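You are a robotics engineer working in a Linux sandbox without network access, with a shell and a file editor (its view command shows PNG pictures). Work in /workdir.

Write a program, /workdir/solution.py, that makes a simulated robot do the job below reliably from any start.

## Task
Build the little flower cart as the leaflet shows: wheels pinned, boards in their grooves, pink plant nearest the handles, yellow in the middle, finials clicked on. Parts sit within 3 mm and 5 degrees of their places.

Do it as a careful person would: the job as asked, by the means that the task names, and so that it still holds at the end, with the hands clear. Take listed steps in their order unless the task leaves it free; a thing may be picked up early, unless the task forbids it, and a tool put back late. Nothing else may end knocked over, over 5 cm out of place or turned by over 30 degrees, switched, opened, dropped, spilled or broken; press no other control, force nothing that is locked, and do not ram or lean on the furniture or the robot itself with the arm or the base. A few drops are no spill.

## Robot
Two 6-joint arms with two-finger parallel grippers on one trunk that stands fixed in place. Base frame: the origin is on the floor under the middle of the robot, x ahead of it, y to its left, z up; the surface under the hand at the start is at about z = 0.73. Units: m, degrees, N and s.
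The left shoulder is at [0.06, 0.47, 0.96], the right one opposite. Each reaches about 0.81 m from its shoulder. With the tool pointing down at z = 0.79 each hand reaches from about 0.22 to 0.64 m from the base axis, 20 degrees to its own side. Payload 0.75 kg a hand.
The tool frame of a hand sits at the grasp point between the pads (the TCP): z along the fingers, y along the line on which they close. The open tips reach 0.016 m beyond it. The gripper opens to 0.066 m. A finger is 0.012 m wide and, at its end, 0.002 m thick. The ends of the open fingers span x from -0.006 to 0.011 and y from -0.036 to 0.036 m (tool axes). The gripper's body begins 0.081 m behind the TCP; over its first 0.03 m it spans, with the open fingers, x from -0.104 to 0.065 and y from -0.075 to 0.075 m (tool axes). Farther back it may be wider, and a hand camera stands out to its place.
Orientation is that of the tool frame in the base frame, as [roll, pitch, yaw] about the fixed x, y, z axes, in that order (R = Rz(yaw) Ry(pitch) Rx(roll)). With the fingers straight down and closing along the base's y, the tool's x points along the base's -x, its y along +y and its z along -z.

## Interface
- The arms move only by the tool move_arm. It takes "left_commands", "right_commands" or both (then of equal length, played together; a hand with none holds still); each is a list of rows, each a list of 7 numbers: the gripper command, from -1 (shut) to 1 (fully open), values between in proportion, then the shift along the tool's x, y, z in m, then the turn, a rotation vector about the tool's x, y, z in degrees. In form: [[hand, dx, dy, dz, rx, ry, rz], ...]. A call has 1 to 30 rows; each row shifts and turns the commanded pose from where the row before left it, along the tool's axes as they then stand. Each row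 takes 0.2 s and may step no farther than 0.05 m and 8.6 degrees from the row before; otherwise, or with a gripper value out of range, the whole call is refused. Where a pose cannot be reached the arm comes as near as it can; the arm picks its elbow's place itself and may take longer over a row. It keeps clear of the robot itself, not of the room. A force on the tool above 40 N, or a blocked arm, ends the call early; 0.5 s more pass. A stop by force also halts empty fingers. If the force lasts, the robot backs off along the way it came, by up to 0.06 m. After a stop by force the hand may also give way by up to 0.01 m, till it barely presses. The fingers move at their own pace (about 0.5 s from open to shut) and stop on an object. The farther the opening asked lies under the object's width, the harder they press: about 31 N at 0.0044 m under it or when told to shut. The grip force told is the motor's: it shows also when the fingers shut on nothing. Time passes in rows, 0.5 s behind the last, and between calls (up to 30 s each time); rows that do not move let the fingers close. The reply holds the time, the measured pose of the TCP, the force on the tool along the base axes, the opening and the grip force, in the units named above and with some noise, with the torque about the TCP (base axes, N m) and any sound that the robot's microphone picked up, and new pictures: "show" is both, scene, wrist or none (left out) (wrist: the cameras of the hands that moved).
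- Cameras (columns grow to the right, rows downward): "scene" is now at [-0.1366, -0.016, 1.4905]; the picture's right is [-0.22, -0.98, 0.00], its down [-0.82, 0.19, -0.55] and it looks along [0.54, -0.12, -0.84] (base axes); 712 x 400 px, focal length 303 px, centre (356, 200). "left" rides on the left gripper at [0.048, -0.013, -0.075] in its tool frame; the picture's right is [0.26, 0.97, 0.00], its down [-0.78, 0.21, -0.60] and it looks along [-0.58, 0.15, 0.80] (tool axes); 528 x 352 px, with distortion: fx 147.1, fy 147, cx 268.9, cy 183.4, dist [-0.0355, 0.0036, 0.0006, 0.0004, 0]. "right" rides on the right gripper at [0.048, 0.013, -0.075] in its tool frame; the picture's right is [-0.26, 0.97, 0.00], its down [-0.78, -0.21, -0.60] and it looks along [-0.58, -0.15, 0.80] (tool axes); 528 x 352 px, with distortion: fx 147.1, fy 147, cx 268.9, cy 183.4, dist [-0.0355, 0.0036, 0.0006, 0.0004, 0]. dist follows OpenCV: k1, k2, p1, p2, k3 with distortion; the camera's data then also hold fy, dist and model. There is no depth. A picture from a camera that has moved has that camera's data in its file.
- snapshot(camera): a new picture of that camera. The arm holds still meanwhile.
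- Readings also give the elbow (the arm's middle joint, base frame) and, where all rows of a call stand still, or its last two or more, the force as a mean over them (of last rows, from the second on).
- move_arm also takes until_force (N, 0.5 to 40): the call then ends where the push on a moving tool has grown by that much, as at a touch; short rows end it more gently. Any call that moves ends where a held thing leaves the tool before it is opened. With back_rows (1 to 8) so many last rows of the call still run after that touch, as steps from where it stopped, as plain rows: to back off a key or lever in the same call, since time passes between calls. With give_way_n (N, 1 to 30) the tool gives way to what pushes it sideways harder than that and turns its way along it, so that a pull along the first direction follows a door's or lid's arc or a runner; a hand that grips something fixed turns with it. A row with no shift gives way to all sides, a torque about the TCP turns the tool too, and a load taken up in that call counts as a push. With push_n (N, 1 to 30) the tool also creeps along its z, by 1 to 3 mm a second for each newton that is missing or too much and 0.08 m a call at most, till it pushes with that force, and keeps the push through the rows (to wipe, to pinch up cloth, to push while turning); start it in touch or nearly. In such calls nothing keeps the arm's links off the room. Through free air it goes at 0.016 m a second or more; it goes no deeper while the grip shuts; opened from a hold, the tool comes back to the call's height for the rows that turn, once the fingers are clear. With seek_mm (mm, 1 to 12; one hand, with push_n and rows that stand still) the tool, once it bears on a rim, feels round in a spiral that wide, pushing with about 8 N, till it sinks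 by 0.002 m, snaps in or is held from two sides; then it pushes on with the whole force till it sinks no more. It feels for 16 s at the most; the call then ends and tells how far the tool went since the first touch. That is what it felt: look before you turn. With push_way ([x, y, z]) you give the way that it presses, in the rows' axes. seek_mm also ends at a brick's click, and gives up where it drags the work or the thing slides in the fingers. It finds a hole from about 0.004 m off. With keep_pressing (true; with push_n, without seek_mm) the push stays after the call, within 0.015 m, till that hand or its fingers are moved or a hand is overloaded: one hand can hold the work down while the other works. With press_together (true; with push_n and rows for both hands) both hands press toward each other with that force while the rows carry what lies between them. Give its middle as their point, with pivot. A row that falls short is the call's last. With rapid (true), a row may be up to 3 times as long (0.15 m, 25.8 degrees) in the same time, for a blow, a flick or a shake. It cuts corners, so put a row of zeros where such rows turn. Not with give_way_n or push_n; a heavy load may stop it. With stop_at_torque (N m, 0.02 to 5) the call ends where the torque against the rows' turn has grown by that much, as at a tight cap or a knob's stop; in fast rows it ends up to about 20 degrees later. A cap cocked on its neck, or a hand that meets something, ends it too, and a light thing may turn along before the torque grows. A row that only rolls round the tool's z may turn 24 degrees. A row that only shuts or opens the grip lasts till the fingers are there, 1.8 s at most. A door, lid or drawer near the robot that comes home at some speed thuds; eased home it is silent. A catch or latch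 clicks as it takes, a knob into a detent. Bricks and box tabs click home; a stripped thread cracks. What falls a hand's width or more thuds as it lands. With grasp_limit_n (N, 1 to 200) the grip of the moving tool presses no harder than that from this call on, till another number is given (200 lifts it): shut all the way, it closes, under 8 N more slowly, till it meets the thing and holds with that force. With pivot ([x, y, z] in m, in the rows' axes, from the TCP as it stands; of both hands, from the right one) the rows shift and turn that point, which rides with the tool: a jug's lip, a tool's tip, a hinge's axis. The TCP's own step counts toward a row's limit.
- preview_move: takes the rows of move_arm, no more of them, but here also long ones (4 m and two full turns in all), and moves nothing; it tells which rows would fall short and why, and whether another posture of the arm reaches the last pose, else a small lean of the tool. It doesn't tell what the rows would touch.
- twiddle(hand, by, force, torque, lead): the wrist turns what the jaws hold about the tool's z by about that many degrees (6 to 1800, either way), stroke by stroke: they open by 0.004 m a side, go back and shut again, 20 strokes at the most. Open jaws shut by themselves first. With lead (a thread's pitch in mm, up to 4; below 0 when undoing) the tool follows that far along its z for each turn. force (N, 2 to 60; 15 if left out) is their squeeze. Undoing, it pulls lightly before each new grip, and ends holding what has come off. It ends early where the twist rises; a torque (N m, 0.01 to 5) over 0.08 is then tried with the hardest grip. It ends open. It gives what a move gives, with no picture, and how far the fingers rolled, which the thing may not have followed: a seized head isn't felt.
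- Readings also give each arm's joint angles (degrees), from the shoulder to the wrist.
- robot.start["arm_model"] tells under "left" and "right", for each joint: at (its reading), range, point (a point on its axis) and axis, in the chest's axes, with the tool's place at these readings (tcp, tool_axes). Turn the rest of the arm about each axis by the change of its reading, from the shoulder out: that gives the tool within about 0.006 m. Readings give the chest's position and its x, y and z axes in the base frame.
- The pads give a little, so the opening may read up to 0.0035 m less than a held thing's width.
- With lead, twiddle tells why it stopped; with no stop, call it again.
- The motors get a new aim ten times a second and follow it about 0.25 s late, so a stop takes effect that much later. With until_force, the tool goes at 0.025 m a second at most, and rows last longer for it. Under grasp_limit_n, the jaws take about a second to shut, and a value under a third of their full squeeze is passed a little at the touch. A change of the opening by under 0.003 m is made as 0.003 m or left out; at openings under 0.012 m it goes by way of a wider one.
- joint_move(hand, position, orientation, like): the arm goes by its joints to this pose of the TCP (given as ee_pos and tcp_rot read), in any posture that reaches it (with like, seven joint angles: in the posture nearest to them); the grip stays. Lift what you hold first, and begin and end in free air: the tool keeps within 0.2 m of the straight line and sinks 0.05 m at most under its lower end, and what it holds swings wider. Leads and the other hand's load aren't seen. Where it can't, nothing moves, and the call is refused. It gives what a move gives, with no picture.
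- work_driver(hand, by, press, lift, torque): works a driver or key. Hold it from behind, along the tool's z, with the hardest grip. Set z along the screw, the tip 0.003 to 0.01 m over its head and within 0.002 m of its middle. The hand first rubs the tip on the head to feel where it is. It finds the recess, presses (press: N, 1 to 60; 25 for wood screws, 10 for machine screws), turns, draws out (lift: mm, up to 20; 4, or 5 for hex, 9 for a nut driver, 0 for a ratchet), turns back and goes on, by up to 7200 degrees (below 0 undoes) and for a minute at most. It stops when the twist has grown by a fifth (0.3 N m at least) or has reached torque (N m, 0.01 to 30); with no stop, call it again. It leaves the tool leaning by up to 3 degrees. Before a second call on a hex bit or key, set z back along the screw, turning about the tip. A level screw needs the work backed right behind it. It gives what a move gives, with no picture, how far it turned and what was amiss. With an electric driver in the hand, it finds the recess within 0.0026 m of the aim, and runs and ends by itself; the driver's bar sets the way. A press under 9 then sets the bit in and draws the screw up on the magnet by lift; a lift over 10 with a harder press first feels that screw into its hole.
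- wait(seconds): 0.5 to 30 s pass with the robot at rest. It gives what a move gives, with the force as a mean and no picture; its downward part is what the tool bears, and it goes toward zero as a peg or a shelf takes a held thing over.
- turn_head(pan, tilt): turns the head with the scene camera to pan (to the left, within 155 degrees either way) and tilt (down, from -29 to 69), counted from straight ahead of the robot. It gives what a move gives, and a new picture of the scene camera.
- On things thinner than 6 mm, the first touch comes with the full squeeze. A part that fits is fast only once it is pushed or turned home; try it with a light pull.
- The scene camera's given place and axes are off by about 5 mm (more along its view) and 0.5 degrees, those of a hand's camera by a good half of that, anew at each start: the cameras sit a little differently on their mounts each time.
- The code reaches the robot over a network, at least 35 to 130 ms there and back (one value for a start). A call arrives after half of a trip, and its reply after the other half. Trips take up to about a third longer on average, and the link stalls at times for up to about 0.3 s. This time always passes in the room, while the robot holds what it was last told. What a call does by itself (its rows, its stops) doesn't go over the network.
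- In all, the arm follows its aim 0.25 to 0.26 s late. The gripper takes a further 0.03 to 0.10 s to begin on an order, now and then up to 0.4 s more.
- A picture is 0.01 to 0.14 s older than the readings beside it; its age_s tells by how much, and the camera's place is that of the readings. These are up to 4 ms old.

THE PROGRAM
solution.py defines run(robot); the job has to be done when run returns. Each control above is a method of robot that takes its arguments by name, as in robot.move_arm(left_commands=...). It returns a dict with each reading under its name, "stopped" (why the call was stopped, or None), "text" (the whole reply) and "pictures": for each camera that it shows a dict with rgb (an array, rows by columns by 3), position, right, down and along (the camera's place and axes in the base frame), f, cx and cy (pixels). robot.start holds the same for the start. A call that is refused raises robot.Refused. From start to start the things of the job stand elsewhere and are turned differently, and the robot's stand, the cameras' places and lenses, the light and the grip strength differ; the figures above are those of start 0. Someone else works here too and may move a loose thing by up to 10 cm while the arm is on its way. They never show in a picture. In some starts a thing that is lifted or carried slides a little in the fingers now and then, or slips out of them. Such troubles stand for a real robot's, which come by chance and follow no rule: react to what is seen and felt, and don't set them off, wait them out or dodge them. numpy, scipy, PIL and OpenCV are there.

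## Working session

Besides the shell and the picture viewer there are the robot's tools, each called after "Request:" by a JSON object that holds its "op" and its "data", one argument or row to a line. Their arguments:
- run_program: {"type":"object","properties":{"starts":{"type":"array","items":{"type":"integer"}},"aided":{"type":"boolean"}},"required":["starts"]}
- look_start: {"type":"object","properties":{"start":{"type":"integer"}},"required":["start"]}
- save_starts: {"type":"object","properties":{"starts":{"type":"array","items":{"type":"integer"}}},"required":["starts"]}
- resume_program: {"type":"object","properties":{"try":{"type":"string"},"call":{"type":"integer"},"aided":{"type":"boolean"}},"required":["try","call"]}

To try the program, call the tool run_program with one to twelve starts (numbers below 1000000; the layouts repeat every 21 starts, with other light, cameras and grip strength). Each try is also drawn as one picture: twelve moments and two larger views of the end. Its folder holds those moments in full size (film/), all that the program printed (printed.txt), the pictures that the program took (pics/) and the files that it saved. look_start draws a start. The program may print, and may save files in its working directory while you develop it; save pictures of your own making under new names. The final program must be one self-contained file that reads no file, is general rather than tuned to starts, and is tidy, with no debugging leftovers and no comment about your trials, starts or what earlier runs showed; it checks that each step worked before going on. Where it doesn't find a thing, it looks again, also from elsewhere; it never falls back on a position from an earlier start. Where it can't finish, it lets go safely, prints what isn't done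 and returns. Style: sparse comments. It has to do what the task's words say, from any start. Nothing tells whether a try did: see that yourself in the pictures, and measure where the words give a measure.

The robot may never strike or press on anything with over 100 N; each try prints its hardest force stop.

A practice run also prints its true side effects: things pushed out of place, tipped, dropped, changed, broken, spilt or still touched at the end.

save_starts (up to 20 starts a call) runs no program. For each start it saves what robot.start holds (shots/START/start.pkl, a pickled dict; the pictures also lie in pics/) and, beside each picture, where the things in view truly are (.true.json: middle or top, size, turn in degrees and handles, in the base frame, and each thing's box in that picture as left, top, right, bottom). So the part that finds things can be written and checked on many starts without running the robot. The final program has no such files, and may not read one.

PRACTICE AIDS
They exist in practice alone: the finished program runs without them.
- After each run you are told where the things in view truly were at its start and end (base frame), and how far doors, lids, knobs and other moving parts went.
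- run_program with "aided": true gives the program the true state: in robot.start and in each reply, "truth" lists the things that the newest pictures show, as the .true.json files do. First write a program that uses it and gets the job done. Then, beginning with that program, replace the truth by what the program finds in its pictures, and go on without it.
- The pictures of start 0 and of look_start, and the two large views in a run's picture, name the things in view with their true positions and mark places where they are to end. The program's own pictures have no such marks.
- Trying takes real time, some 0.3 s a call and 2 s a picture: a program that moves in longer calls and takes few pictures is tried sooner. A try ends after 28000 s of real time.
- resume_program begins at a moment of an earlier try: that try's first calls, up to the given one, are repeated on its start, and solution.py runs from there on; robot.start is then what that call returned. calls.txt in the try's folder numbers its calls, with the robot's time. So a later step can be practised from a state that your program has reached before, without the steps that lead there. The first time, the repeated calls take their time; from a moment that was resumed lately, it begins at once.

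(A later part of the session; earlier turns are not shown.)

```bash
cd /workdir; grep -v '^  @' runs/041_start20/log.txt | cut -c1-200 | head -90; cat dev/off.py; cat dev/dryall.py
```

```text
#0 0s STEP 0 cpu 0
#10 22s TRUTH side board [439.,360.,755.] -81.0
#10 22s TRUTH cart wheel [615.,-200.,782.] -90.0
#10 22s TRUTH canopy pole [615.,-310.,813.] -90.0
#10 22s find wheel rack [583.3 -249.6 730.0 | -0.0 0.0 -90.6]
#10 22s find board rack [444.0 354.5 730.0 | -0.0 -0.0 -81.6]
#10 22s find canopy [653.6 153.3 730.0 | 0.0 0.0 98.9]
#10 22s find chassis [405.9 46.7 730.0 | -0.0 -0.0 -113.4]
#10 22s find pink plant [376.3 -156.7 730.0 | -0.0 -0.0 0.0]
#10 22s find yellow plant [415.3 -280.0 730.0 | -0.0 -0.0 0.0]
#10 22s find purple plant [384.7 -384.1 730.0 | -0.0 -0.0 0.0]
#10 22s find finial [747.5 334.1 738.6 | -0.0 81.0 -145.0]
#10 22s find finial [745.3 456.0 738.6 | -0.0 81.0 -163.8]
#15 47s TRUTH linch pin [694.,-163.,736.] -90.0
#23 63s find board rack False
#43 116s find board rack [438.3 360.3 730.0 | -0.0 -0.0 -80.6]
#43 116s find linch pin [440.0 -184.0 735.7 | -34.4 90.0 0.0]
#43 116s find linch pin False
#50 136s find linch pin False
#55 149s SITS linch pin False
#59 156s SITS linch pin False
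#63 168s find linch pin False
#68 182s find linch pin False
#72 191s find linch pin False
#77 206s find linch pin [697.5 -157.8 735.7 | 179.9 90.0 -0.8]
#77 206s STEP 1 cpu 38
#81 221s TAKE pink plant right cost 0.5 g2 skew 0 [378.4 -151.9 730.0 | -0.0 -0.0 1.0] tilt 15 15
#87 232s TRUTH yellow potted plant [374.,-224.,766.] 92.0
#95 240s gap 44.8
#105 251s TRUTH yellow potted plant [380.,-232.,766.] 105.0
#122 267s TAKE chassis left cost 0.1 g0 skew 0 [405.8 52.3 730.0 | 0.0 -0.0 -112.2] tilt 0 0
#139 297s gap 17.8
#172 326s STEP 2 cpu 43
#173 326s find yellow plant [385.4 -230.6 730.0 | -0.0 -0.0 0.0]
#173 326s TAKE wheel right cost 0.2 g0 skew 0 [559.5 -196.6 781.8 | 89.8 0.0 -89.4] tilt 0 10
#191 361s gap 7.2
#201 372s TRUTH leaflet [829.,-5.,863.] -90.0
#204 384s watch 2 192
#208 386s measure [[1.2,6.9,-1.9],[1.3,6.9,-1.9]] doubt 0.83
#214 391s measure [[0.2,4.7,0.9],[0.,4.7,0.9]] doubt 0.69
#222 398s touch [[0.1,-3.8,-0.3],[0.2,-3.8,-0.2]] 
#231 405s touch [[-0.2,-24.7,0.3],[-0.1,-24.7,0.4]] 
#239 412s touch [[-0.1,-42.,0.2],[-0.1,-42.,0.1]] 
#251 432s RELEASED wheel [[-0.1,-1.2,0.2],[-0.1,-1.2,0.1]] [40.0 61.1 38.9 | 89.4 -80.0 0.5]
#251 432s STEP 3 cpu 50
#252 432s TAKE wheel right cost 0.5 g1 skew 8 [619.9 -195.4 781.9 | 90.3 -0.0 -89.3] tilt 13 0
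#264 446s gap 7.2
#277 473s watch 2 303
#281 476s measure [[-3.8,-8.9,-0.2],[-4.,-8.9,0.1]] doubt 0.84
#286 480s measure [[0.,-4.2,-0.9],[0.1,-4.2,-0.9]] doubt 0.72
#301 492s touch [[-0.4,4.6,-0.5],[-0.3,4.6,-0.5]] 
#310 499s touch [[0.1,26.5,-0.3],[0.1,26.5,-0.3]] 
#318 506s touch [[-0.4,42.,-0.4],[-0.3,42.,-0.4]] 
#331 525s RELEASED wheel [[-0.4,1.2,-0.4],[-0.3,1.2,-0.4]] [40.2 -61.0 38.8 | 179.8 -89.7 -90.2]
#331 525s STEP 4 cpu 55
#337 533s find linch pin [442.6 -183.0 735.7 | 178.9 90.0 -144.4]
#337 533s TAKE linch pin right cost 0.2 g22 skew 0 [442.6 -183.0 735.7 | 178.9 90.0 -144.4] tilt 2 2
#351 578s gap 10.4
#375 603s TAKE linch pin right cost 3.9 g1 skew 0 [378.7 -303.1 735.7 | 20.1 90.0 0.0] tilt 34 56
#389 640s gap 10.4
#404 671s watch 2 128
#408 674s measure [[-1.5,-0.4,11.7]] doubt 0.94
#414 678s measure [[0.4,-0.3,2.4]] doubt 0.90
#441 702s touch [[-0.7,0.2,-4.2]] 
#450 709s touch [[-0.9,0.1,-18.6]] 
#465 732s RELEASED linch pin [[-0.9,0.1,0.4]] [39.9 80.9 45.1 | -0.1 0.1 -140.0]
#466 732s TAKE linch pin right cost 0.5 g7 skew 0 [431.6 -36.8 775.1 | -0.1 0.1 129.9] tilt 8 8
#480 753s gap 10.4
#492 776s watch 2 192
#496 779s measure [[1.4,0.1,9.3]] doubt 1.52
#501 783s measure [[1.,-0.4,2.4]] doubt 1.32
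#538 814s touch [[0.7,-0.7,-4.9]] 
#545 820s touch [[0.4,-0.2,-18.8]] 
#558 841s RELEASED linch pin [[0.4,-0.2,0.2]] [40.1 -80.6 45.1 | 0.0 0.3 90.0]
#558 841s STEP 5 cpu 127
#559 841s RECOVER no hand can get at the linch pin
#567 866s TAKE wheel rack right cost 0.7 g406 skew 0 [594.8 -238.8 730.0 | 0.0 0.0 -91.1] tilt 0 0
#604 914s RECOVER no hand can get at the linch pin
#612 940s RECOVER no hand can get at the linch pin
#616 954s RECOVER no hand can get at the linch pin
#620 969s RECOVER no hand can get at the linch pin
#624 983s RECOVER no hand can get at the linch pin
#628 998s RECOVER no hand can get at the linch pin
#632 1012s RECOVER no hand can get at the linch pin
#636 1026s RECOVER no hand can get at the linch pin
#640 1041s RECOVER no hand can get at the linch pin
#644 1055s RECOVER no hand can get at the linch pin
#648 1069s END 5 [('whee', '[0.1,-1.1,-0.5]'), ('whee', '[0.2,1.1,-0.2]'), ('linc', '[0.1,0.2,0.1]')]
"""offline dry run: perfect servo, perfect vision"""
exec(open('/workdir/dev/lib.py').read())
exec(open('/workdir/dev/wrap.py').read())
LAST=99; VERBOSE=0; SAVE_STATES=0; RESUME=HOOK=None; SAVE_CK=False; LOGF=sys.stdout
class Fake:
    Refused=Exception
    def __init__(s,n):
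        s.start=pickle.load(open(f'/workdir/shots/{n}/start.pkl','rb')); s.r={k:v for k,v in s.start.items() if k!='pictures'}; s.r['stopped']=None; s.job=None; s.r['text']=''
    def set(s,side,T):
        a=[x for x in s.job.arms if x.side==side][0]; q=solve(a.shoulder,T)
        s.r[side+'_ee_pos']=T[:3,3]; s.r[side+'_tcp_rot']=Rotation.from_matrix(T[:3,:3]).as_euler('xyz',degrees=True); s.r[side+'_joint angles']=np.insert(q*a.signs,2,0)
    def sync(s,job):
        s.job=job
        for a in job.arms: s.set(a.side,chain(a.shoulder,a.q)[2]); s.r[a.side+'_finger_gap']=a.gap; a.reply=s.r
    def out(s,dt): s.r['time']+=dt; return dict(s.r)
    def joint_move(s,hand,position,orientation,like):
        s.set(hand,pose(position,Rotation.from_euler('xyz',orientation,degrees=True).as_matrix())); return s.out(0.9)
    def move_arm(s,**k):
        for side in ('left','right'):
            rows=k.get(side+'_commands'); T=told_pose(s.r,side)
            if rows is None: continue
            for r in rows: T=T@pose(r[1:4],turn(np.array(r[4:])*DEG))
            s.set(side,T); g=(rows[-1][0]+1)*0.033
            s.r[side+'_finger_gap']=g if g>0 else s.width; n=len(rows)
        return s.out(0.7+0.2*n)
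    def wait(s,seconds): return s.out(seconds)
    def turn_head(s,**k): return s.out(1)
    def snapshot(s,camera): return {'pictures':s.start['pictures']}
def dry():
    before(Job,'tug',lambda s,p,g,*a: note('TUG',p.name,mm((g-p.T)[:2,3])))
    Servo.lag=lambda s,q,w: np.zeros(6); Servo.learn=lambda *a: None
    def fit(s,*things,doubting=()):
        f=s.trace(*things); found=[t for t,n in zip(things,f.edges.seen) if n>5]
        if found: s.world.correct(f.J,f.noise,f.y,f.foreseen())
        s.found+=found; return found
    Sight.fit=fit; Sight.presence=lambda s,t: 0.6
    def find(s,part,sight,near=None): part.inspected=True; return True
    Eyes.find=find; Eyes.glance=lambda s: None; Eyes.overview=lambda s: s.park_both()
    def click(s): s.slots[-1].fast=s.slots[-2].fast=True
    f=Job.click_finials
    def cf(s):
        try: f(s)
        except Trouble as e:
            if 'clicked' not in str(e): raise
        click(s)
    cf.__name__='click_finials'; Job.click_finials=cf
    before(Job,'grip',lambda s,m: setattr(SPY.robot,'width',m.grasp.width))
    global flush
    def flush():
        s=CUR['sight']; CUR['sight']=None
        if s is not None and VERBOSE: print('  @%d %s:'%(s.n,s.camera.name),' '.join(s.lines))
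def checkpoint(run,step):
    global SPY
    SPY=Spy(Fake(0)); job=unpack(pickle.load(open(glob.glob(f'/workdir/runs/{run}*/ck{step:02d}.pkl')[0],'rb'))[2]); upgrade(job); SPY.robot.sync(job); return job
import re,ast
def layout(s):
    L=[]
    for f in glob.glob(f'/workdir/shots/{s}/pics/*.true.json')+glob.glob(f'/workdir/shots/{s}/*.true.json'):
        d=json.load(open(f)); L+=d if isinstance(d,list) else d.get('things',[])
    if s<10:
        for x in pickle.load(open(f'/workdir/runs/011_start{s}/log.pkl','rb')):
            for r in x:
                if isinstance(r,dict) and r.get('truth'): L+=r['truth']
    U=[]
    for t in L:
        if 'centre' in t and not any(u['name']==t['name'] and np.linalg.norm(np.subtract(u['centre'],t['centre']))<0.02 for u in U): U.append(t)
    return U
def from_truth(s):
    global SPY
    SPY=Spy(Fake(s)); job=Job(SPY); SPY.robot.sync(job); L=layout(s); get=lambda n:[t for t in L if t['name']==n]
    flat=lambda t:pose((*t['centre'][:2],TABLE),rz(t['yaw'])); sg=sigmas((1,1,0.1),(0.05,0.05,0.3)); miss=[]
    job.canopy.set(None,flat(get('striped canopy')[0]),sg); job.cart.set(None,flat(get('cart chassis')[0])@pose((0.02,0,0)),sg)
    for p,c in zip(job.parts[2:5],PLANTS): p.set(None,flat(get(c+' potted plant')[0]),sg)
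    F=get('ball finial')
    for p,t in zip(job.parts[5:7],F+[dict(centre=[0.6,0.5-0.1*i,0.739],yaw=50) for i in range(2)]): p.set(None,pose(t['centre'],rz(t['yaw']+180)@ry(81)),sg)
    W=get('wheel rack'); B=get('board rack'); wh=get('cart wheel'); po=get('canopy pole'); sb=get('side board'); tb=get('tail board')
    if W: T=flat(W[0])
    elif len(wh)==2: T=pose((*np.mean([t['centre'][:2] for t in wh],0),TABLE),rz(wh[0]['yaw']))@pose((0.045,0,0))
    elif len(po)==2: T=pose((*np.mean([t['centre'][:2] for t in po],0),TABLE),rz(po[0]['yaw']))@pose((-0.065,0,0))
    else: T=pose((0.58,-0.27,TABLE),rz(-88)); miss.append('W')
    job.racks[0].set(None,T,sg)
    if B: T=flat(B[0])
    elif tb: T=flat(tb[0])@pose((0,-0.05,0))
    elif len(sb)==2: T=pose((*np.mean([t['centre'][:2] for t in sb],0),TABLE),rz(sb[0]['yaw']))@pose((0,0.025,0))
    else: T=pose((0.47,0.31,TABLE),rz(-88)); miss.append('B')
    job.racks[1].set(None,T,sg)
    lying=[t for t in get('linch pin') if t['centre'][2]<0.745]; pins=[p for p in job.parts if p.name=='linch pin']
    for p,t in zip(pins,lying): p.set(None,pose(t['centre'],rz(t['yaw'])@ry(90))@pose((0,0,0.0015)),sg)
    for p in job.parts+job.racks: p.inspected=True
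    job.surveyed=True; job.world.strangers=[Shape([box(UNKNOWN,(527,600),np.array((-480,-424))+100*(s==5),(730,800))])]
    for a in job.arms:
        a.stands_at(pose(a.shoulder*(1,1.17,1)+(0.24,0,0.09),ry(180)))
        job.world.reset(a.k_offsets,np.eye(6)*(0.15*DEG)**2); job.world.reset(a.camera.k,np.diag(sigmas(0.4,0.15)**2))
    SPY.robot.sync(job); job.info='W %s lying %d finials %d %s'%(show(job.racks[0].T),len(lying),len(F),miss); return job
def picture(run,n):
    """the picture behind overlay number n"""
    d=(glob.glob(f'/workdir/runs/{run}')+glob.glob(f'/workdir/runs/{run}*'))[0]
    os_=sorted(int(f[-8:-4]) for f in glob.glob(d+'/o*.jpg')); ps=sorted(glob.glob(d+'/pics/*.png'),key=lambda f:int(os.path.basename(f).split('_')[0]))
    calls=[l.split() for l in open(d+'/calls.txt')]; snaps=[int(c[0]) for c in calls if c[-1]=='snapshot']
    k=len(snaps)-snaps.index(n); return load(ps[-k])
def sight_at(job,run,n,gap=None):
    v=picture(run,n); name=v.path.split('_')[-1][:-4]
    if name=='scene': s=Sight(job.world,job.head,v)
    else:
        a=job.arms[name=='right']; a.stands_at(v.told@inv(a.mount))
        if gap is not None:
            a.gap=gap
            for sg,f in zip((-1,1),a.fingers): f.T=pose((0,sg*gap/2,0))
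        s=Sight(job.world,a.camera,v)
    s.lines=[]; s.Es=[]; s.n=n; return s

def look_at(job,run,n,*parts,gap=0.066):
    s=sight_at(job,run,n,gap); job.sight=lambda arm=None: s; SPY.n=n; CUR['sight']=s
    if s.camera is not job.head: job.look(s.camera.parent,*parts)
    return s
exec(open('/workdir/dev/off.py').read())
import io,warnings; warnings.simplefilter('ignore')
dry(); V='-v' in sys.argv
for s in [int(a) for a in sys.argv[1:] if a.isdigit()]:
    job=from_truth(s); LOGF=io.StringIO(); t0=time.time(); err=''; cpu=[]
    while True:
        words,step=next(job.undone(),(0,None))
        if not step: break
        t=time.time()
        try: step()
        except Trouble as e: err='FAILED %s: %s'%(words,e); break
        cpu.append(round(time.time()-t))
    L=LOGF.getvalue().split('\n'); takes=[]
    for l in L:
        m=re.search(r'TAKE (.*) (left|right) cost (\S+) g\d+ skew (\S+) .* tilt (\d+) (\d+)',l)
        if m: takes.append('%s:%s%s'%(m[1][:2],m[2][0],m[3]))
        if 'TUG' in l: takes.append(l[l.index('TUG'):])
        m=re.search(r'watch (\d) (\d+)',l)
        if m: takes[-1]+='' if m[1]=='2' else '!'
    print(s,err,'calls',SPY.n,'cpu',max(cpu),' '.join(takes),flush=True)
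    if V: print('\n'.join(l for l in L if 'measure' not in l and 'touch' not in l))
```

```bash
cd /workdir && sed -n 1000,1562p solution.py
```

```text
                                        key=lambda r: r[0])
                for step in (8, 4) if quality > -0.1 else ():
                    quality, pixel, T = max((self.rate(parts, pose(R=rz(yaw)) @ T, pixel, step / 50)
                                             for yaw in (0, -step, step)), key=lambda r: r[0])
                if quality > least and on_bench(T[:3, 3]):
                    found.append((quality, T, rest))
        return sorted(found, key=lambda r: -r[0])


# ---------------------------------------------------------------- the arms

UPPER, FORE, HAND, KINK = np.hypot(0.3, 0.06), 0.3, 0.1997, np.arctan2(0.06, 0.3) / DEG
LOWEST, HIGHEST = np.array([[-150, -90, 27, -120, 14, -168], [150, 66.5, 165, 120, 118, 168]])
LEVER = np.array([9, 9, 6, 3.5, 3.5, 1.5]) * MM
SAG = np.array([0, 1.92, 1.5, 7.2, 4.4, 0])
PAD, WIDEST, SQUEEZE = np.array([3.4, 0, 16]) * MM, 0.066, 0.0045


class Trouble(Exception):
    """A step did not work out; it may be tried anew."""


class Missing(Trouble):
    """A search of the whole table has not turned up a part."""


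class Halted(Trouble):
    """The robot ended a move early."""


def chain(shoulder, q):
    """Each joint's axis and place, and the tool's pose."""
    A = rz(q[0])
    elbow = shoulder + A @ ry(q[1] + KINK)[:, 2] * UPPER
    B = A @ ry(q[1] + q[2] - 90)
    wrist = elbow + B[:, 0] * FORE
    C = B @ rx(q[3]) @ ry(q[4])
    axes = np.array([EZ, A[:, 1], A[:, 1], B[:, 0], C[:, 1], C[:, 0]])
    return axes, np.array([shoulder, shoulder, elbow, wrist, wrist, wrist]), pose(wrist + C[:, 0] * HAND, C @ rx(q[5]) @ ry(90))


def solve(shoulder, T):
    """The joint angles for poses of the tool, with the wrist bent downward; NaN where it is too far."""
    x, y, z, p = np.moveaxis(T[..., :3, :], -1, 0)
    w = p - z * HAND - shoulder
    d = np.linalg.norm(w, axis=-1)
    d = np.where((d > 0.1) & (d < UPPER + FORE), d, np.nan)
    lean = np.arccos(w[..., 2] / d) - np.arccos((UPPER ** 2 + d * d - FORE ** 2) / (2 * UPPER * d))
    bend = np.arccos((d * d - UPPER ** 2 - FORE ** 2) / (2 * UPPER * FORE))
    side = unit(cross(EZ, w))
    ahead = cross(side, EZ) * np.sin(lean + bend)[..., None] + EZ * np.cos(lean + bend)[..., None]
    zs, zu, za, ya, xa = ((a * b).sum(-1) for a, b in ((z, side), (z, cross(ahead, side)), (z, ahead), (y, ahead), (x, ahead)))
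    return np.stack([np.arctan2(w[..., 1], w[..., 0]), lean - KINK * DEG, bend + KINK * DEG,
                     np.arctan2(zs, -zu), np.arccos(np.clip(za, -1, 1)), np.arctan2(ya, -xa)], -1) / DEG


def told_pose(reply, side):
    return pose(reply[side + '_ee_pos'], Rotation.from_euler('xyz', reply[side + '_tcp_rot'], degrees=True).as_matrix())


class Servo:
    """How far the joints stay behind their orders, from weight and friction; refined with every free move."""

    def __init__(self):
        self.k, self.P = np.zeros(13), np.diag([0.05] * 12 + [0.02]) ** 2

    def weigh(self, sigma):
        self.k[12] = self.P[12] = self.P[:, 12] = 0
        self.P[12, 12] = sigma ** 2

    def terms(self, q, way):
        axes, places, T = chain(np.zeros(3), q)
        arm = -cross(axes, places[3] + 0.06 * T[:3, 2] - places)[:, 2]
        upper = 0.55 * np.hypot(*places[2, :2]) * np.sign(q[1] + KINK) * np.eye(6)[1]
        give = way * (0, 1.19, 0, 0, 0, 0) - SAG
        newton = -cross(axes, T[:3, 3] - places)[:, 2] * give / 13
        return give * (arm + upper) + way * (0.15, 0.13, 0.41, 0.14, 0.19, 0.2), np.c_[np.eye(6), np.diag(way), newton]

    def lag(self, q, way):
        usual, H = self.terms(q, way)
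        return usual + H @ self.k

    def learn(self, q, way, lag):
        axes, places, T = chain(np.zeros(3), q)
        scatter = np.linalg.solve(np.c_[cross(axes, T[:3, 3] - places), axes].T, np.diag(sigmas(0.35, 0.15))) / DEG
        H, surprise = self.terms(q, way)[1], lag - self.lag(q, way)
        self.P[:6, :6] += np.eye(6) * 0.006 ** 2
        S = H @ self.P @ H.T + scatter @ scatter.T + np.diag(np.where(abs(way) < 1, 1, 0.03) ** 2)
        K = np.linalg.solve(S, H @ self.P).T
        if surprise @ np.linalg.solve(S, surprise) < 40:
            self.k, self.P = self.k + K @ surprise, self.P - K @ S @ K.T


class Arm:
    """An arm whose true posture is its reading plus estimated offsets."""

    DRIFT = sigmas(1.0, 0.3)

    def __init__(self, world, robot, side):
        self.world, self.robot, self.side = world, robot, side
        s = 1 if side == 'left' else -1
        self.signs = np.array([-s, 1, 1, -s, 1, -s])
        self.shoulder = np.array([0.06, s * 0.47, 0.96])
        self.offsets, self.drift = np.zeros(6), np.zeros(6)
        self.k_offsets, self.k_drift = world.allot(np.array([1.0, 1.0, 1.2, 3, 3, 3]) * DEG), world.allot(self.DRIFT)
        axes = [[s * 0.2566, -0.7755, -0.5769], [0.9665, s * 0.2049, s * 0.1544], [0, -0.5972, 0.8021]]
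        self.mount = pose((0.048, -s * 0.013, -0.075), Rotation.from_matrix(axes).as_matrix())
        self.camera = Thing(world, side, None, self, self.mount, sigmas(2.5, 0.4))
        self.palm = Thing(world, 'palm', PALM, self, pose())
        self.fingers = [Thing(world, 'finger', shape, self, pose()) for shape in FINGERS]
        self.load = self.grasp = self.q = self.command = None
        self.grip, self.mishaps, self.view = 1.0, 0, View(robot.start['pictures'][side])
        self.servo, self.way = Servo(), np.zeros(6)
        self.read(robot.start)
        world.arms.append(self)

    def read(self, reply):
        self.gap = reply[self.side + '_finger_gap']
        for s, finger in zip((-1, 1), self.fingers):
            finger.T = pose((0, s * self.gap / 2, 0))
        self.stands_at(told_pose(reply, self.side), np.delete(reply[self.side + '_joint angles'], 2) * self.signs)

    def stands_at(self, T, roughly=None):
        q = solve(self.shoulder, T)
        if roughly is not None and not abs(q - roughly).max() < 5:
            q = roughly
        kept = 1 if self.q is None else np.exp(-np.linalg.norm((q - self.q) * LEVER) / 0.4)
        P, k = self.world.P, self.k_drift
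        P[k] *= kept
        P[:, k] *= kept
        P[k, k] += np.diag(self.DRIFT ** 2) * (1 - kept ** 2)
        self.q, self.drift, self.known = q, self.drift * kept, None

    def amend(self, d):
        self.offsets = self.offsets + d[self.k_offsets] / DEG
        self.drift, self.known = self.drift + d[self.k_drift], None

    def unsettle(self):
        for k, sigma in ((self.k_offsets, np.array([0.3, 0.3, 0.3, 1, 1, 1]) * DEG), (self.k_drift, self.DRIFT * 1.5)):
            self.world.P[k, k] += np.diag(sigma ** 2)
        self.camera.loosen(sigmas(0.5, 0.1))

    def posture(self):
        return self.q + self.offsets

    def tool(self, posture):
        return nudged(chain(self.shoulder, posture)[2], self.drift)

    def pose(self):
        if self.known is None:
            self.known = self.tool(self.posture())
        return self.known

    def jacobian(self):
        axes, places, T = chain(self.shoulder, self.posture())
        J = np.zeros((6, World.SIZE))
        J[:, self.k_offsets] = np.c_[cross(axes, T[:3, 3] - places), axes].T
        J[:, self.k_drift] = np.eye(6)
        return J

    def postures(self, tools):
        """The postures for true poses of the tool."""
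        T = tools.copy()
        T[..., :3, :3], T[..., :3, 3] = turn(-self.drift[3:]) @ T[..., :3, :3], T[..., :3, 3] - self.drift[:3]
        return solve(self.shoulder, T)

    def reach(self, T):
        q = self.postures(T)
        return q if ((q > LOWEST - 5) & (q < HIGHEST + 3)).all() else None

    def strain(self, tools):
        """How awkward poses of the tool are; infinite if out of reach."""
        q = self.postures(tools)
        over = np.maximum(LOWEST + (10, 10, 16, 50, 22, 25) - q, q - HIGHEST + (10, 10, 10, 50, 15, 25))
        cost = np.maximum(0, over) ** 2 @ (0.01, 0.01, 0.004, 0.0004, 0.003, 0.002) + (q[..., 5] / 200) ** 2
        return np.where(((q > LOWEST) & (q < HIGHEST)).all(-1), cost + 3 * (1 + tools[..., 2, 2]), np.inf)

    def links(self, posture):
        _, places, _ = chain(self.shoulder, posture)
        return [(LINK, pose(a, frame(b - a))) for a, b in (places[1:3], places[2:4])]

    def bodies(self, T):
        """The hand and the links with the tool at T."""
        posture = self.reach(T)
        return [(t.shape, T @ t.T) for t in (self.palm, *self.fingers)] + ([] if posture is None else self.links(posture))

    def beads(self):
        return hand_beads(self.gap, self.load and (self.load.shape, self.load.T))

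    def call(self, control, **arguments):
        try:
            reply = getattr(self.robot, control)(**arguments)
        except self.robot.Refused as refusal:
            self.world.berth = min(self.world.berth + 0.005, 0.04)
            raise Trouble(f'{self.side} arm: {refusal}')
        for arm in self.world.arms:
            arm.read(reply)
        self.world.snaps += 'snap' in reply['text'].partition('heard:')[2].partition('\n')[0]
        if reply['stopped']:
            self.command = None
            raise Halted(f'{self.side} arm: {reply["stopped"]}')
        return reply

    def rows(self, rows):
        return self.call('move_arm', **{self.side + '_commands': rows})

    def order(self, command):
        T = chain(self.shoulder, command)[2]
        self.call('joint_move', hand=self.side, position=T[:3, 3].tolist(), like=np.insert(command * self.signs, 2, 0).tolist(),
                  orientation=Rotation.from_matrix(T[:3, :3]).as_euler('xyz', degrees=True).tolist())
        self.command = command

    def relax(self):
        """Orders the arm to where it is, so that it neither presses nor creeps."""
        self.way = np.zeros(6)
        self.order(self.q + self.servo.lag(self.q, self.way))

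    def step(self, posture, free=True):
        """A short move to a true posture. Friction is taken up first in the joints that turn back."""
        target = posture - self.offsets
        way = np.clip((target - self.q) * LEVER / 0.0003, -1, 1)
        if (abs(way - self.way) * (0, 1, 0.5, 0, 0, 0)).max() > 0.8:
            self.order(self.q + self.servo.lag(self.q, way * (0, 0.75, 0.5, 0, 0, 0)))
        self.way = way
        self.order(target + self.servo.lag(target, way))
        if free:
            self.servo.learn(target, way, self.command - self.q)

    def follow(self, postures):
        """A long move through true postures, one a row."""
        if self.command is None:
            self.command = self.q
            self.relax()
        targets, rows = np.array(postures) - self.offsets, []
        ways = np.clip(np.diff([self.q, *targets], axis=0) * LEVER / 0.0003, -1, 1)
        A = chain(self.shoulder, self.command)[2]
        for target, way in zip([self.q, *targets[:-1]], [ways[0], *ways[:-1]]):
            d = offset(A, chain(self.shoulder, target + self.servo.lag(target, way))[2])
            n = int(max(np.linalg.norm(d[:3]) / 0.048, np.linalg.norm(d[3:]) / DEG / 8.3)) + 1
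            steps = [inv(nudged(A, d * i / n)) @ nudged(A, d * (i + 1) / n) for i in range(n)]
            rows += [[self.grip, *step[:3, 3].tolist(), *(rotvec(step) / DEG).tolist()] for step in steps]
            A, self.way = nudged(A, d), way
        for i in range(0, len(rows), 30):
            self.rows(rows[i:i + 30])
        self.step(postures[-1])

    def glide(self, T, stride=0.012, free=True):
        """Goes straight to a true pose of the tool, in steps."""
        A = self.pose()
        d = offset(A, T)
        n = int(max(np.linalg.norm(d[:3]), 0.15 * np.linalg.norm(d[3:])) / stride) + 1
        postures = [self.reach(nudged(A, d * (i + 1) / n)) for i in range(n)]
        if any(q is None for q in postures):
            raise Trouble(f'the {self.side} arm cannot reach so far')
        for q in postures:
            self.step(q, free)

    def press(self, posture, newtons):
        """Bears straight down on what the fingers touch in this posture."""
        axes, places, T = chain(self.shoulder, posture)
        target, give = posture - self.offsets, -cross(axes, T[:3, 3] - places)[:, 2] * SAG / 13 * newtons
        self.way = np.clip(give * LEVER / 0.0003, -1, 1)
        self.order(target + self.servo.lag(target, self.way) + give)

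    def miss(self, T, points):
        """How far points on the tool are from where they would be at the pose T."""
        return put(T, points) - put(self.pose(), points)

    def check_hold(self):
        part = self.load
        if self.gap < 0.0015:
            self.load, part.awry = None, True
            part.lose()
            self.servo.weigh(0.02)
            raise Trouble(f'the {part.name} slipped out')
        if self.gap < self.grasp.width - SQUEEZE:
            part.awry = True
            raise Trouble(f'the {part.name} has slid in the fingers')

    def jaws(self, gap):
        self.grip = float(np.clip(2 * gap / WIDEST - 1, -1, 1))
        self.rows([[self.grip, 0, 0, 0, 0, 0, 0]])

    def open_wide(self):
        if self.grip < 1 and not self.load:
            self.jaws(WIDEST)


# ---------------------------------------------------------------- keeping clear of things

def beads(xs, ys, zs, r):
    """Balls (x, y, z, r) that line the faces of a box given in mm."""
    grids = [np.linspace(lo + r, hi - r, int((hi - lo - 2 * r) / (1.6 * r)) + 2) for lo, hi in (xs, ys, zs)]
    points = np.array(list(itertools.product(*grids)))
    skin = ((points == points.min(0)) | (points == points.max(0))).any(1)
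    return np.c_[points[skin], np.full(skin.sum(), r + 5)] * MM


def skin(shape, step, r):
    points = np.r_[shape.hull, shape.outline(EX, step)[0], shape.outline(EY, step)[0]]
    points = points[np.unique(np.round(points / step * 2), axis=0, return_index=True)[1]]
    return np.c_[points, np.full(len(points), r)]


def finger_beads(shape):
    tip = skin(Shape(shape.solids[:1]), 0.005, 0)
    tip[:, 3] = 0.001 + 0.05 * (PAD[2] - tip[:, 2])
    return np.r_[tip, skin(Shape([Block(BLACK, (-40, -24, 27, *ys), (-81, -24, 27, *ys)) for ys in
                                  [np.sign(shape.centre[1]) * np.array([6, 27])]]), 0.012, 0.005)]


FINGER_BEADS = [finger_beads(shape) for shape in FINGERS]
PALM_BEADS = np.concatenate([beads(*sides, 11) for sides in PALM_BOXES] + [[(0, 0, z * MM, 0.046) for z in (-135, -165, -195)]])
OUTPOSTS = np.array([(3, -33, 16), (3, 33, 16), (0, -58, -45), (0, 58, -45), (0, -75, -90), (0, 75, -90), (-104, 0, -110),
                     (-70, 0, -135), (65, 0, -85), (-42, 0, -200), (42, 0, -200), (0, -42, -200), (0, 42, -200)]) * MM


def hand_beads(gap, load=None):
    """Balls that cover a hand opened so far, and its load (shape, pose in the tool)."""
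    balls = [PALM_BEADS] + [b + (0, s * gap / 2, 0, 0) for s, b in zip((-1, 1), FINGER_BEADS)]
    if load:
        balls.append(skin(load[0], max(0.006, load[0].radius / 12), 0.001))
        balls[-1][:, :3] = put(load[1], balls[-1][:, :3])
    return np.concatenate(balls)


def gaps(bodies, points, radii):
    """The distance (up to 3 cm) from each ball to the bodies."""
    least = np.full(len(points), 0.03) + radii
    low, high = points.min(0) - least.max(), points.max(0) + least.max()
    for shape, T in bodies:
        centre = put(T, shape.centre)
        if np.linalg.norm(centre - np.clip(centre, low, high)) < shape.radius:
            local = put(inv(T), points)
            k = np.flatnonzero(np.maximum(shape.low - local, local - shape.high).max(1) < least)
            least[k] = np.minimum(least[k], shape.distance(local[k]))
    return least - radii


class Room:
    """What one arm has to keep clear of. The other arm gets a wider berth, or the robot refuses to move."""

    def __init__(self, arm, without=(), more=(), alone=False):
        self.arm, world = arm, arm.world
        without = [arm, *without, *(world.arms if alone else ())]
        self.bodies = [(t.shape, t.pose()) for t in world.solids() if not any(map(t.rides_on, without))]
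        self.bodies += [*more, *((shape, pose()) for shape in (BEYOND, *world.strangers)), *(() if alone else world.links(arm))]
        self.limbs = [body for body in self.bodies if body[0] in (PALM, LINK, *FINGERS)]

    def clearance(self, postures, balls):
        points, radii = [], []
        for q in postures:
            _, places, T = chain(self.arm.shoulder, q)
            points += [put(T, balls[:, :3]), np.linspace(places[2], places[3], 8)]
            radii += [balls[:, 3], np.full(8, 0.05)]
        points, radii = np.concatenate(points), np.concatenate(radii)
        return min((points[:, 2] - radii).min() - TABLE, gaps(self.bodies, points, radii).min(),
                   gaps(self.limbs, points, radii + self.arm.world.berth).min())

    def between(self, a, b):
        n = int(max(np.linalg.norm((b - a) * LEVER) / 0.02, abs(b - a).max() / 6.5)) + 1
        return list(np.linspace(a, b, n + 1)[1:])

    def raised(self, q):
        """Postures like q with the hand backed off, higher up or drawn in."""
        _, places, T = chain(self.arm.shoulder, q)
        inward = unit((self.arm.shoulder - places[3]) * (1, 1, 0))
        shifts = [EZ * up + inward * back
                  for up, back in ((0.05, 0), (0.05, 0.03), (0.11, 0.03), (0.11, 0.09), (0.18, 0.08), (0.22, 0.18))]
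        for by in shifts + [-0.05 * T[:3, 2], 0.08 * inward]:
            p = solve(self.arm.shoulder, shifted(T, by))
            if p[2] > LOWEST[2] - 5:
                yield np.clip(np.r_[p[:3], q[3:] if abs(p[3] - q[3]) > 40 else p[3:]], LOWEST - 5, HIGHEST + 3)

    def route(self, goal, balls, effort):
        """Postures from here to the goal that keep well clear, or None. Trees are grown from both ends till they meet."""
        ends, rng = (self.arm.posture(), goal), np.random.default_rng(0)
        gap = [self.clearance([q], balls) for q in ends]

        def far(a, b):
            return np.linalg.norm((a - b) * LEVER)

        def free(a, b):
            steps = self.between(a, b)
            return all(self.clearance([q], balls) > min(0.02, *(g - 0.002 + 0.08 * far(q, end) for end, g in zip(ends, gap)))
                       for _, q in sorted(enumerate(steps), key=lambda step: (step[0] * 0.618 + 0.5) % 1))

        trees = [[[end]] + [[end, q] for q in self.raised(end) if free(end, q)] for end in ends]
        pairs = sorted(itertools.product(*trees),
                       key=lambda pair: sum(map(far, pair[0] + pair[1][:0:-1], pair[0][1:] + pair[1][::-1])))
        for i in range(effort):
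            for out, back in pairs:
                if free(out[-1], back[-1]):
                    way, postures = out + back[::-1], []
                    while len(way) > 1:
                        k = next(k for k in range(len(way) - 1, 0, -1) if k == 1 or free(way[0], way[k]))
                        postures, way = postures + self.between(way[0], way[k]), way[k:]
                    return postures
            mine, others, pairs = trees[i % 2], trees[1 - i % 2], []
            twig = mine[int(len(mine) * rng.random() ** 0.6)]
            pull = (0, -10, 5, 0, 0, 0) + 0.2 * (ends[1 - i % 2] - twig[-1])
            q = np.clip(twig[-1] + rng.random() * (rng.normal(size=6) * (12, 12, 18, 20, 18, 30) + pull), LOWEST, HIGHEST)
            if chain(self.arm.shoulder, q)[1][3, 0] > 0.1 and free(twig[-1], q):
                mine.append(twig + [q])
                pairs = [(mine[-1], min(others, key=lambda other: far(other[-1], q)))[::1 - 2 * (i % 2)]]
        return None


# ---------------------------------------------------------------- ways to hold the parts

ROUGH = 5  # the least cost of a hold that is good only for moving a part about on the table


def pinch(point, closing, approach, depth):
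    """The tool's pose with its fingertips `depth` mm beyond a point."""
    y, z = unit(closing), unit(approach)
    R = np.stack([cross(y, z), y, z], 1)
    return pose((np.array(point) + z * depth) * MM - R @ PAD, R)


class Grasp:
    """T is the tool's pose on the part. With skew, the fingers come at a slant and the part rights itself in them."""

    def __init__(self, T, width, spare, cost=0.0, skew=0):
        self.held, self.width, self.opening, self.skew = T, width * MM, min(width + spare, 66) * MM, skew
        self.T = T @ pose(PAD) @ pose(R=rx(skew)) @ pose(-PAD)
        self.cost, self.rough = cost + (skew / 14) ** 2, cost >= ROUGH


class Kind:
    """A sort of part: how it can lie, its grasps, the turns that leave it the same, and the points that go in first."""

    def __init__(self, shape, rests, grasps=(), turns=(np.eye(3),), tips=()):
        self.shape, self.rests, self.grasps, self.tips = shape, rests, grasps, np.multiply(tips, MM)
        for g in grasps:
            points = put(inv(g.held), skin(shape, 0.008, 0)[:, :3])
            g.back = PAD[2] + 0.012 - points[np.linalg.norm(points[:, :2], axis=1) < 0.025, 2].min(initial=-0.012)
        self.turns, self.costs = np.array([pose(R=R) for R in turns]), np.array([g.cost for g in grasps])
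        self.balanced = np.array([abs(put(g.held, PAD)[0]) < 0.06 for g in grasps], bool)
        self.fine = self.balanced & np.array([not g.rough for g in grasps], bool)
        taking, holding, self.backing = (np.reshape(poses, (-1, 1, 4, 4)) for poses in (
            [g.T for g in grasps], [g.held for g in grasps], [pose((0, 0, -g.back)) for g in grasps]))
        self.taking, self.holding = self.turns @ taking, self.turns @ holding


def leaning(point, width, spare, depth, tilts, cost=0.0, skews=(0,), turned=np.eye(3), blind=0.25):
    """Pinches from above; `blind` is the cost of a tilt that puts the camera right over the part."""
    return [Grasp(pinch(point, turned @ EY, turned @ ry(tilt) @ -EZ, depth), width, spare,
                  cost + blind * max(1 - abs(tilt - 30) / 35, 0), skew) for tilt in tilts for skew in skews]


def end_on(low, high):
    return Grasp(pinch((0, 0, (low + high) / 2), EZ, -EX, 2), high - low, 12, ROUGH)


ROUND, HALF, UPRIGHT = [rz(a) for a in range(0, 360, 10)], [rz(0), rz(180)], np.eye(3)
TILTS = (0, 15, -15, 30, -30, 42, -42, 55, -55)
ANY_TILT = [*range(-64, 65, 8), *(s * tilt for tilt in range(72, 150, 10) for s in (1, -1))]
SKEWS, STANDING = (0, 8, -8, 14, -14, 20, -20), [Rest(UPRIGHT, 360)]


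def propped(tip, *angles):
    return [Rest(tip(angle), 360, PROPPED) for angle in angles]


def board_kind(shape, off_middle, near_end):
    """Held by its faces; one that lies flat is first taken by its edges."""
    grasps = [g for x in (0, off_middle, -off_middle)
              for g in leaning((x, 0, 12), 6, 18, 4, TILTS[:7], (x * MM / shape.high[0]) ** 2 * 2)]
    grasps += [g for s in (1, -1) for g in leaning((s * near_end, 0, 0), 38, 14, 1.2, TILTS[:5], 1, (0, 14, -14), rx(90))]
    rests = [Rest(rx(90), 180), Rest(UPRIGHT, 180, 15), *propped(rx, 30, 60), *propped(lambda a: ry(a) @ rx(90), 15)]
    return Kind(shape, rests, grasps, HALF + [R @ rx(180) for R in HALF], [(s * shape.high[0] / MM, 0, -19) for s in (-1, 1)])


KINDS = {
    'wheel rack': Kind(WHEEL_RACK, STANDING,
                       [g for a in (0, 180) for g in leaning((-30, 0, 22), 51, 5, 1, TILTS[:7], turned=rz(a))]
                       + [g for a in (0, 180) for x in (-26, -45, -64) for y in (-42.2, 42.2)
                          for g in leaning((x, y, 22), 15.5, 6, 1, TILTS[:7], 0.5, (0, 14, -14, 22, -22, 30, -30), rz(a))]),
    'board rack': Kind(BOARD_RACK, STANDING),
    'chassis': Kind(CHASSIS, STANDING, [g for x in (-26.5, 26.5) for a in (90, -90)
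                                        for g in leaning((x, 0, 60), 17, 18, 1, TILTS[:7], turned=rz(a))]),
    'wheel': Kind(WHEEL, [Rest(UPRIGHT, 1, 20), Rest(rx(90), 180), *propped(rx, 25, 45, 68)],
                  [Grasp(pinch((33, 0, 0), EZ, -EX, 2.5), 8, 18, skew=s) for s in SKEWS[:5]]
                  + leaning((0, 0, 9.5), 23, 15, 5, TILTS[:7], 9),
                  ROUND + [R @ rx(180) for R in ROUND], [(0, 0, -11), (0, 0, 11)]),
    'linch pin': Kind(PIN, [Rest(ry(90), 360), Rest(rx(180), 1, 30)],
                      leaning((0, 0, 9), 12, 10, 2, ANY_TILT, blind=2) + [end_on(-18.5, 16.5)]
                      + [g for a in (40, -40, 140, -140)
                         for g in leaning((0, 0, 8), 18.5, 10, 2, (37, -37, 50, -50), ROUGH, turned=rx(a) @ ry(90))],
                      ROUND, [(0, 0, -19)]),
    'side board': board_kind(SIDE_BOARD, 25, 45),
    'tail board': board_kind(TAIL_BOARD, 20, 28),
    'pole': Kind(POLE, [Rest(UPRIGHT, 1, 20), Rest(ry(90), 360), *propped(ry, 35, 65, 115)],
                 leaning((0, 0, 110), 10, 18, 4, TILTS) + leaning((0, 0, 80), 10, 14, 2, ANY_TILT, 1)
                 + [g for z in (15, 45, 120) for g in leaning((0, 0, z), 10, 10, 2, (90, 65, 115, -90, -65, -115), ROUGH)],
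                 ROUND, [(0, 0, 0)]),
    'canopy': Kind(CANOPY, [Rest(UPRIGHT, 180)],
                   [g for x in (0, 25, -25, 45, -45) for g in leaning((x, 0, 43), 18, 20, 1.5, TILTS[:7], (x / 50) ** 2, SKEWS)]
                   + [g for x in (65, -65, 95, -95) for g in leaning((x, 0, 43), 18, 16, 1, TILTS[:5], 0, (20, -20, 26, -26))],
                   HALF, [(-109, 0, 33), (109, 0, 33)]),
    'finial': Kind(FINIAL, [Rest(ry(81), 360), Rest(UPRIGHT, 1), Rest(rx(180), 1, FALLEN)],
                   leaning((0, 0, 3), 18, 12, 3, ANY_TILT) + [end_on(-12, 12)], ROUND, [(0, 0, -12)]),
    **{name + ' plant': Kind(shape, [Rest(UPRIGHT, 1), Rest(ry(90), 360, 12)],
                             leaning((0, 0, 38), 46, 20, 2, (*TILTS, 68, -68, 85, -85, 110, -110), blind=5), ROUND, [(0, 0, 0)])
       for name, shape in PLANTS.items()}}


class Slot:
    """A part's place on the chassis (mm). It goes in against the direction `out`, by `depth` from the first touch,
    and finds its way in from `play` off; on its way there it keeps `clear` above that. It is home within `slack`."""

    def __init__(self, name, place, depth, play, clear=12, R=UPRIGHT, out=EZ, slack=1.8):
        self.name, self.T, self.out = name, pose(np.multiply(place, MM), R), out
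        self.depth, self.play, self.clear, self.slack = depth * MM, play * MM, clear * MM, slack * MM
        self.part, self.fast, self.redone = None, False, 0

    def filled(self):
        return self.part is not None and self.part.parent is not None and not self.part.held()


def leaflet_steps():
    sides = (-1, 1)
    return [*(Slot('wheel', (40, s * 62.2, 39), 40.8, 3, 8, rx(90), s * EY, 0.8) for s in sides[::-1]),
            *(Slot('linch pin', (40, s * 80.8, 45), 19, 0.5) for s in sides),
            Slot('tail board', (-90, 0, 75), 34, 0.4, R=rz(90)),
            *(Slot('side board', (0, s * 42, 75), 34, 0.4) for s in sides),
            *(Slot(name + ' plant', (x, 0, 56), 8, 1.8, 45) for name, x in zip(PLANTS, (-53, 0, 53))),
            *(Slot('pole', (s * 109, 0, 56), 24, 1.5, 30) for s in sides),
            Slot('canopy', (0, 0, 153), 24, 1.8),
            *(Slot('finial', (s * 109, 0, 214), 8, 1.4, slack=2.8) for s in sides)]


# ---------------------------------------------------------------- choosing arm and grasp

DRAGGED = EZ * MM


class Site:
    """A pose at which a part is taken or put; `out` is the shift that takes it clear of there.

    A hold far off the middle will do only where the part is dragged. The giver is the arm that holds it out.
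    """

    def __init__(self, part, T, out, taking=False, slot=None, giver=None):
        self.part, self.T, self.out, self.slot, self.giver = part, T, out, slot, giver
        self.grips, self.costs, self.checked = part.kind.taking if taking else part.kind.holding, {}, set()

    def stops(self, g, turn):
        """The tool's poses at the part, backed off from it, and with the part taken clear."""
        tools = self.T @ self.grips[g, turn]
        return np.array([tools, tools @ self.part.kind.backing[g, 0], pose(self.out) @ tools])

    def cost(self, arm):
        """For each grasp and turn; what the hand would hit counts only once it is checked."""
        if arm not in self.costs:
            self.costs[arm] = np.full(self.grips.shape[:2], np.inf)
            kind, free = self.part.kind, arm is not self.giver and arm.load in (None, self.part)
            apt = kind.fine if self.slot else kind.balanced | (self.out is DRAGGED)
            down = np.nonzero((self.grips[..., :3, 2] @ self.T[2, :3] < -0.35) & apt[:, None] & free)
            self.costs[arm][down] = arm.strain(self.stops(*down)).mean(0)
        return self.costs[arm]
```

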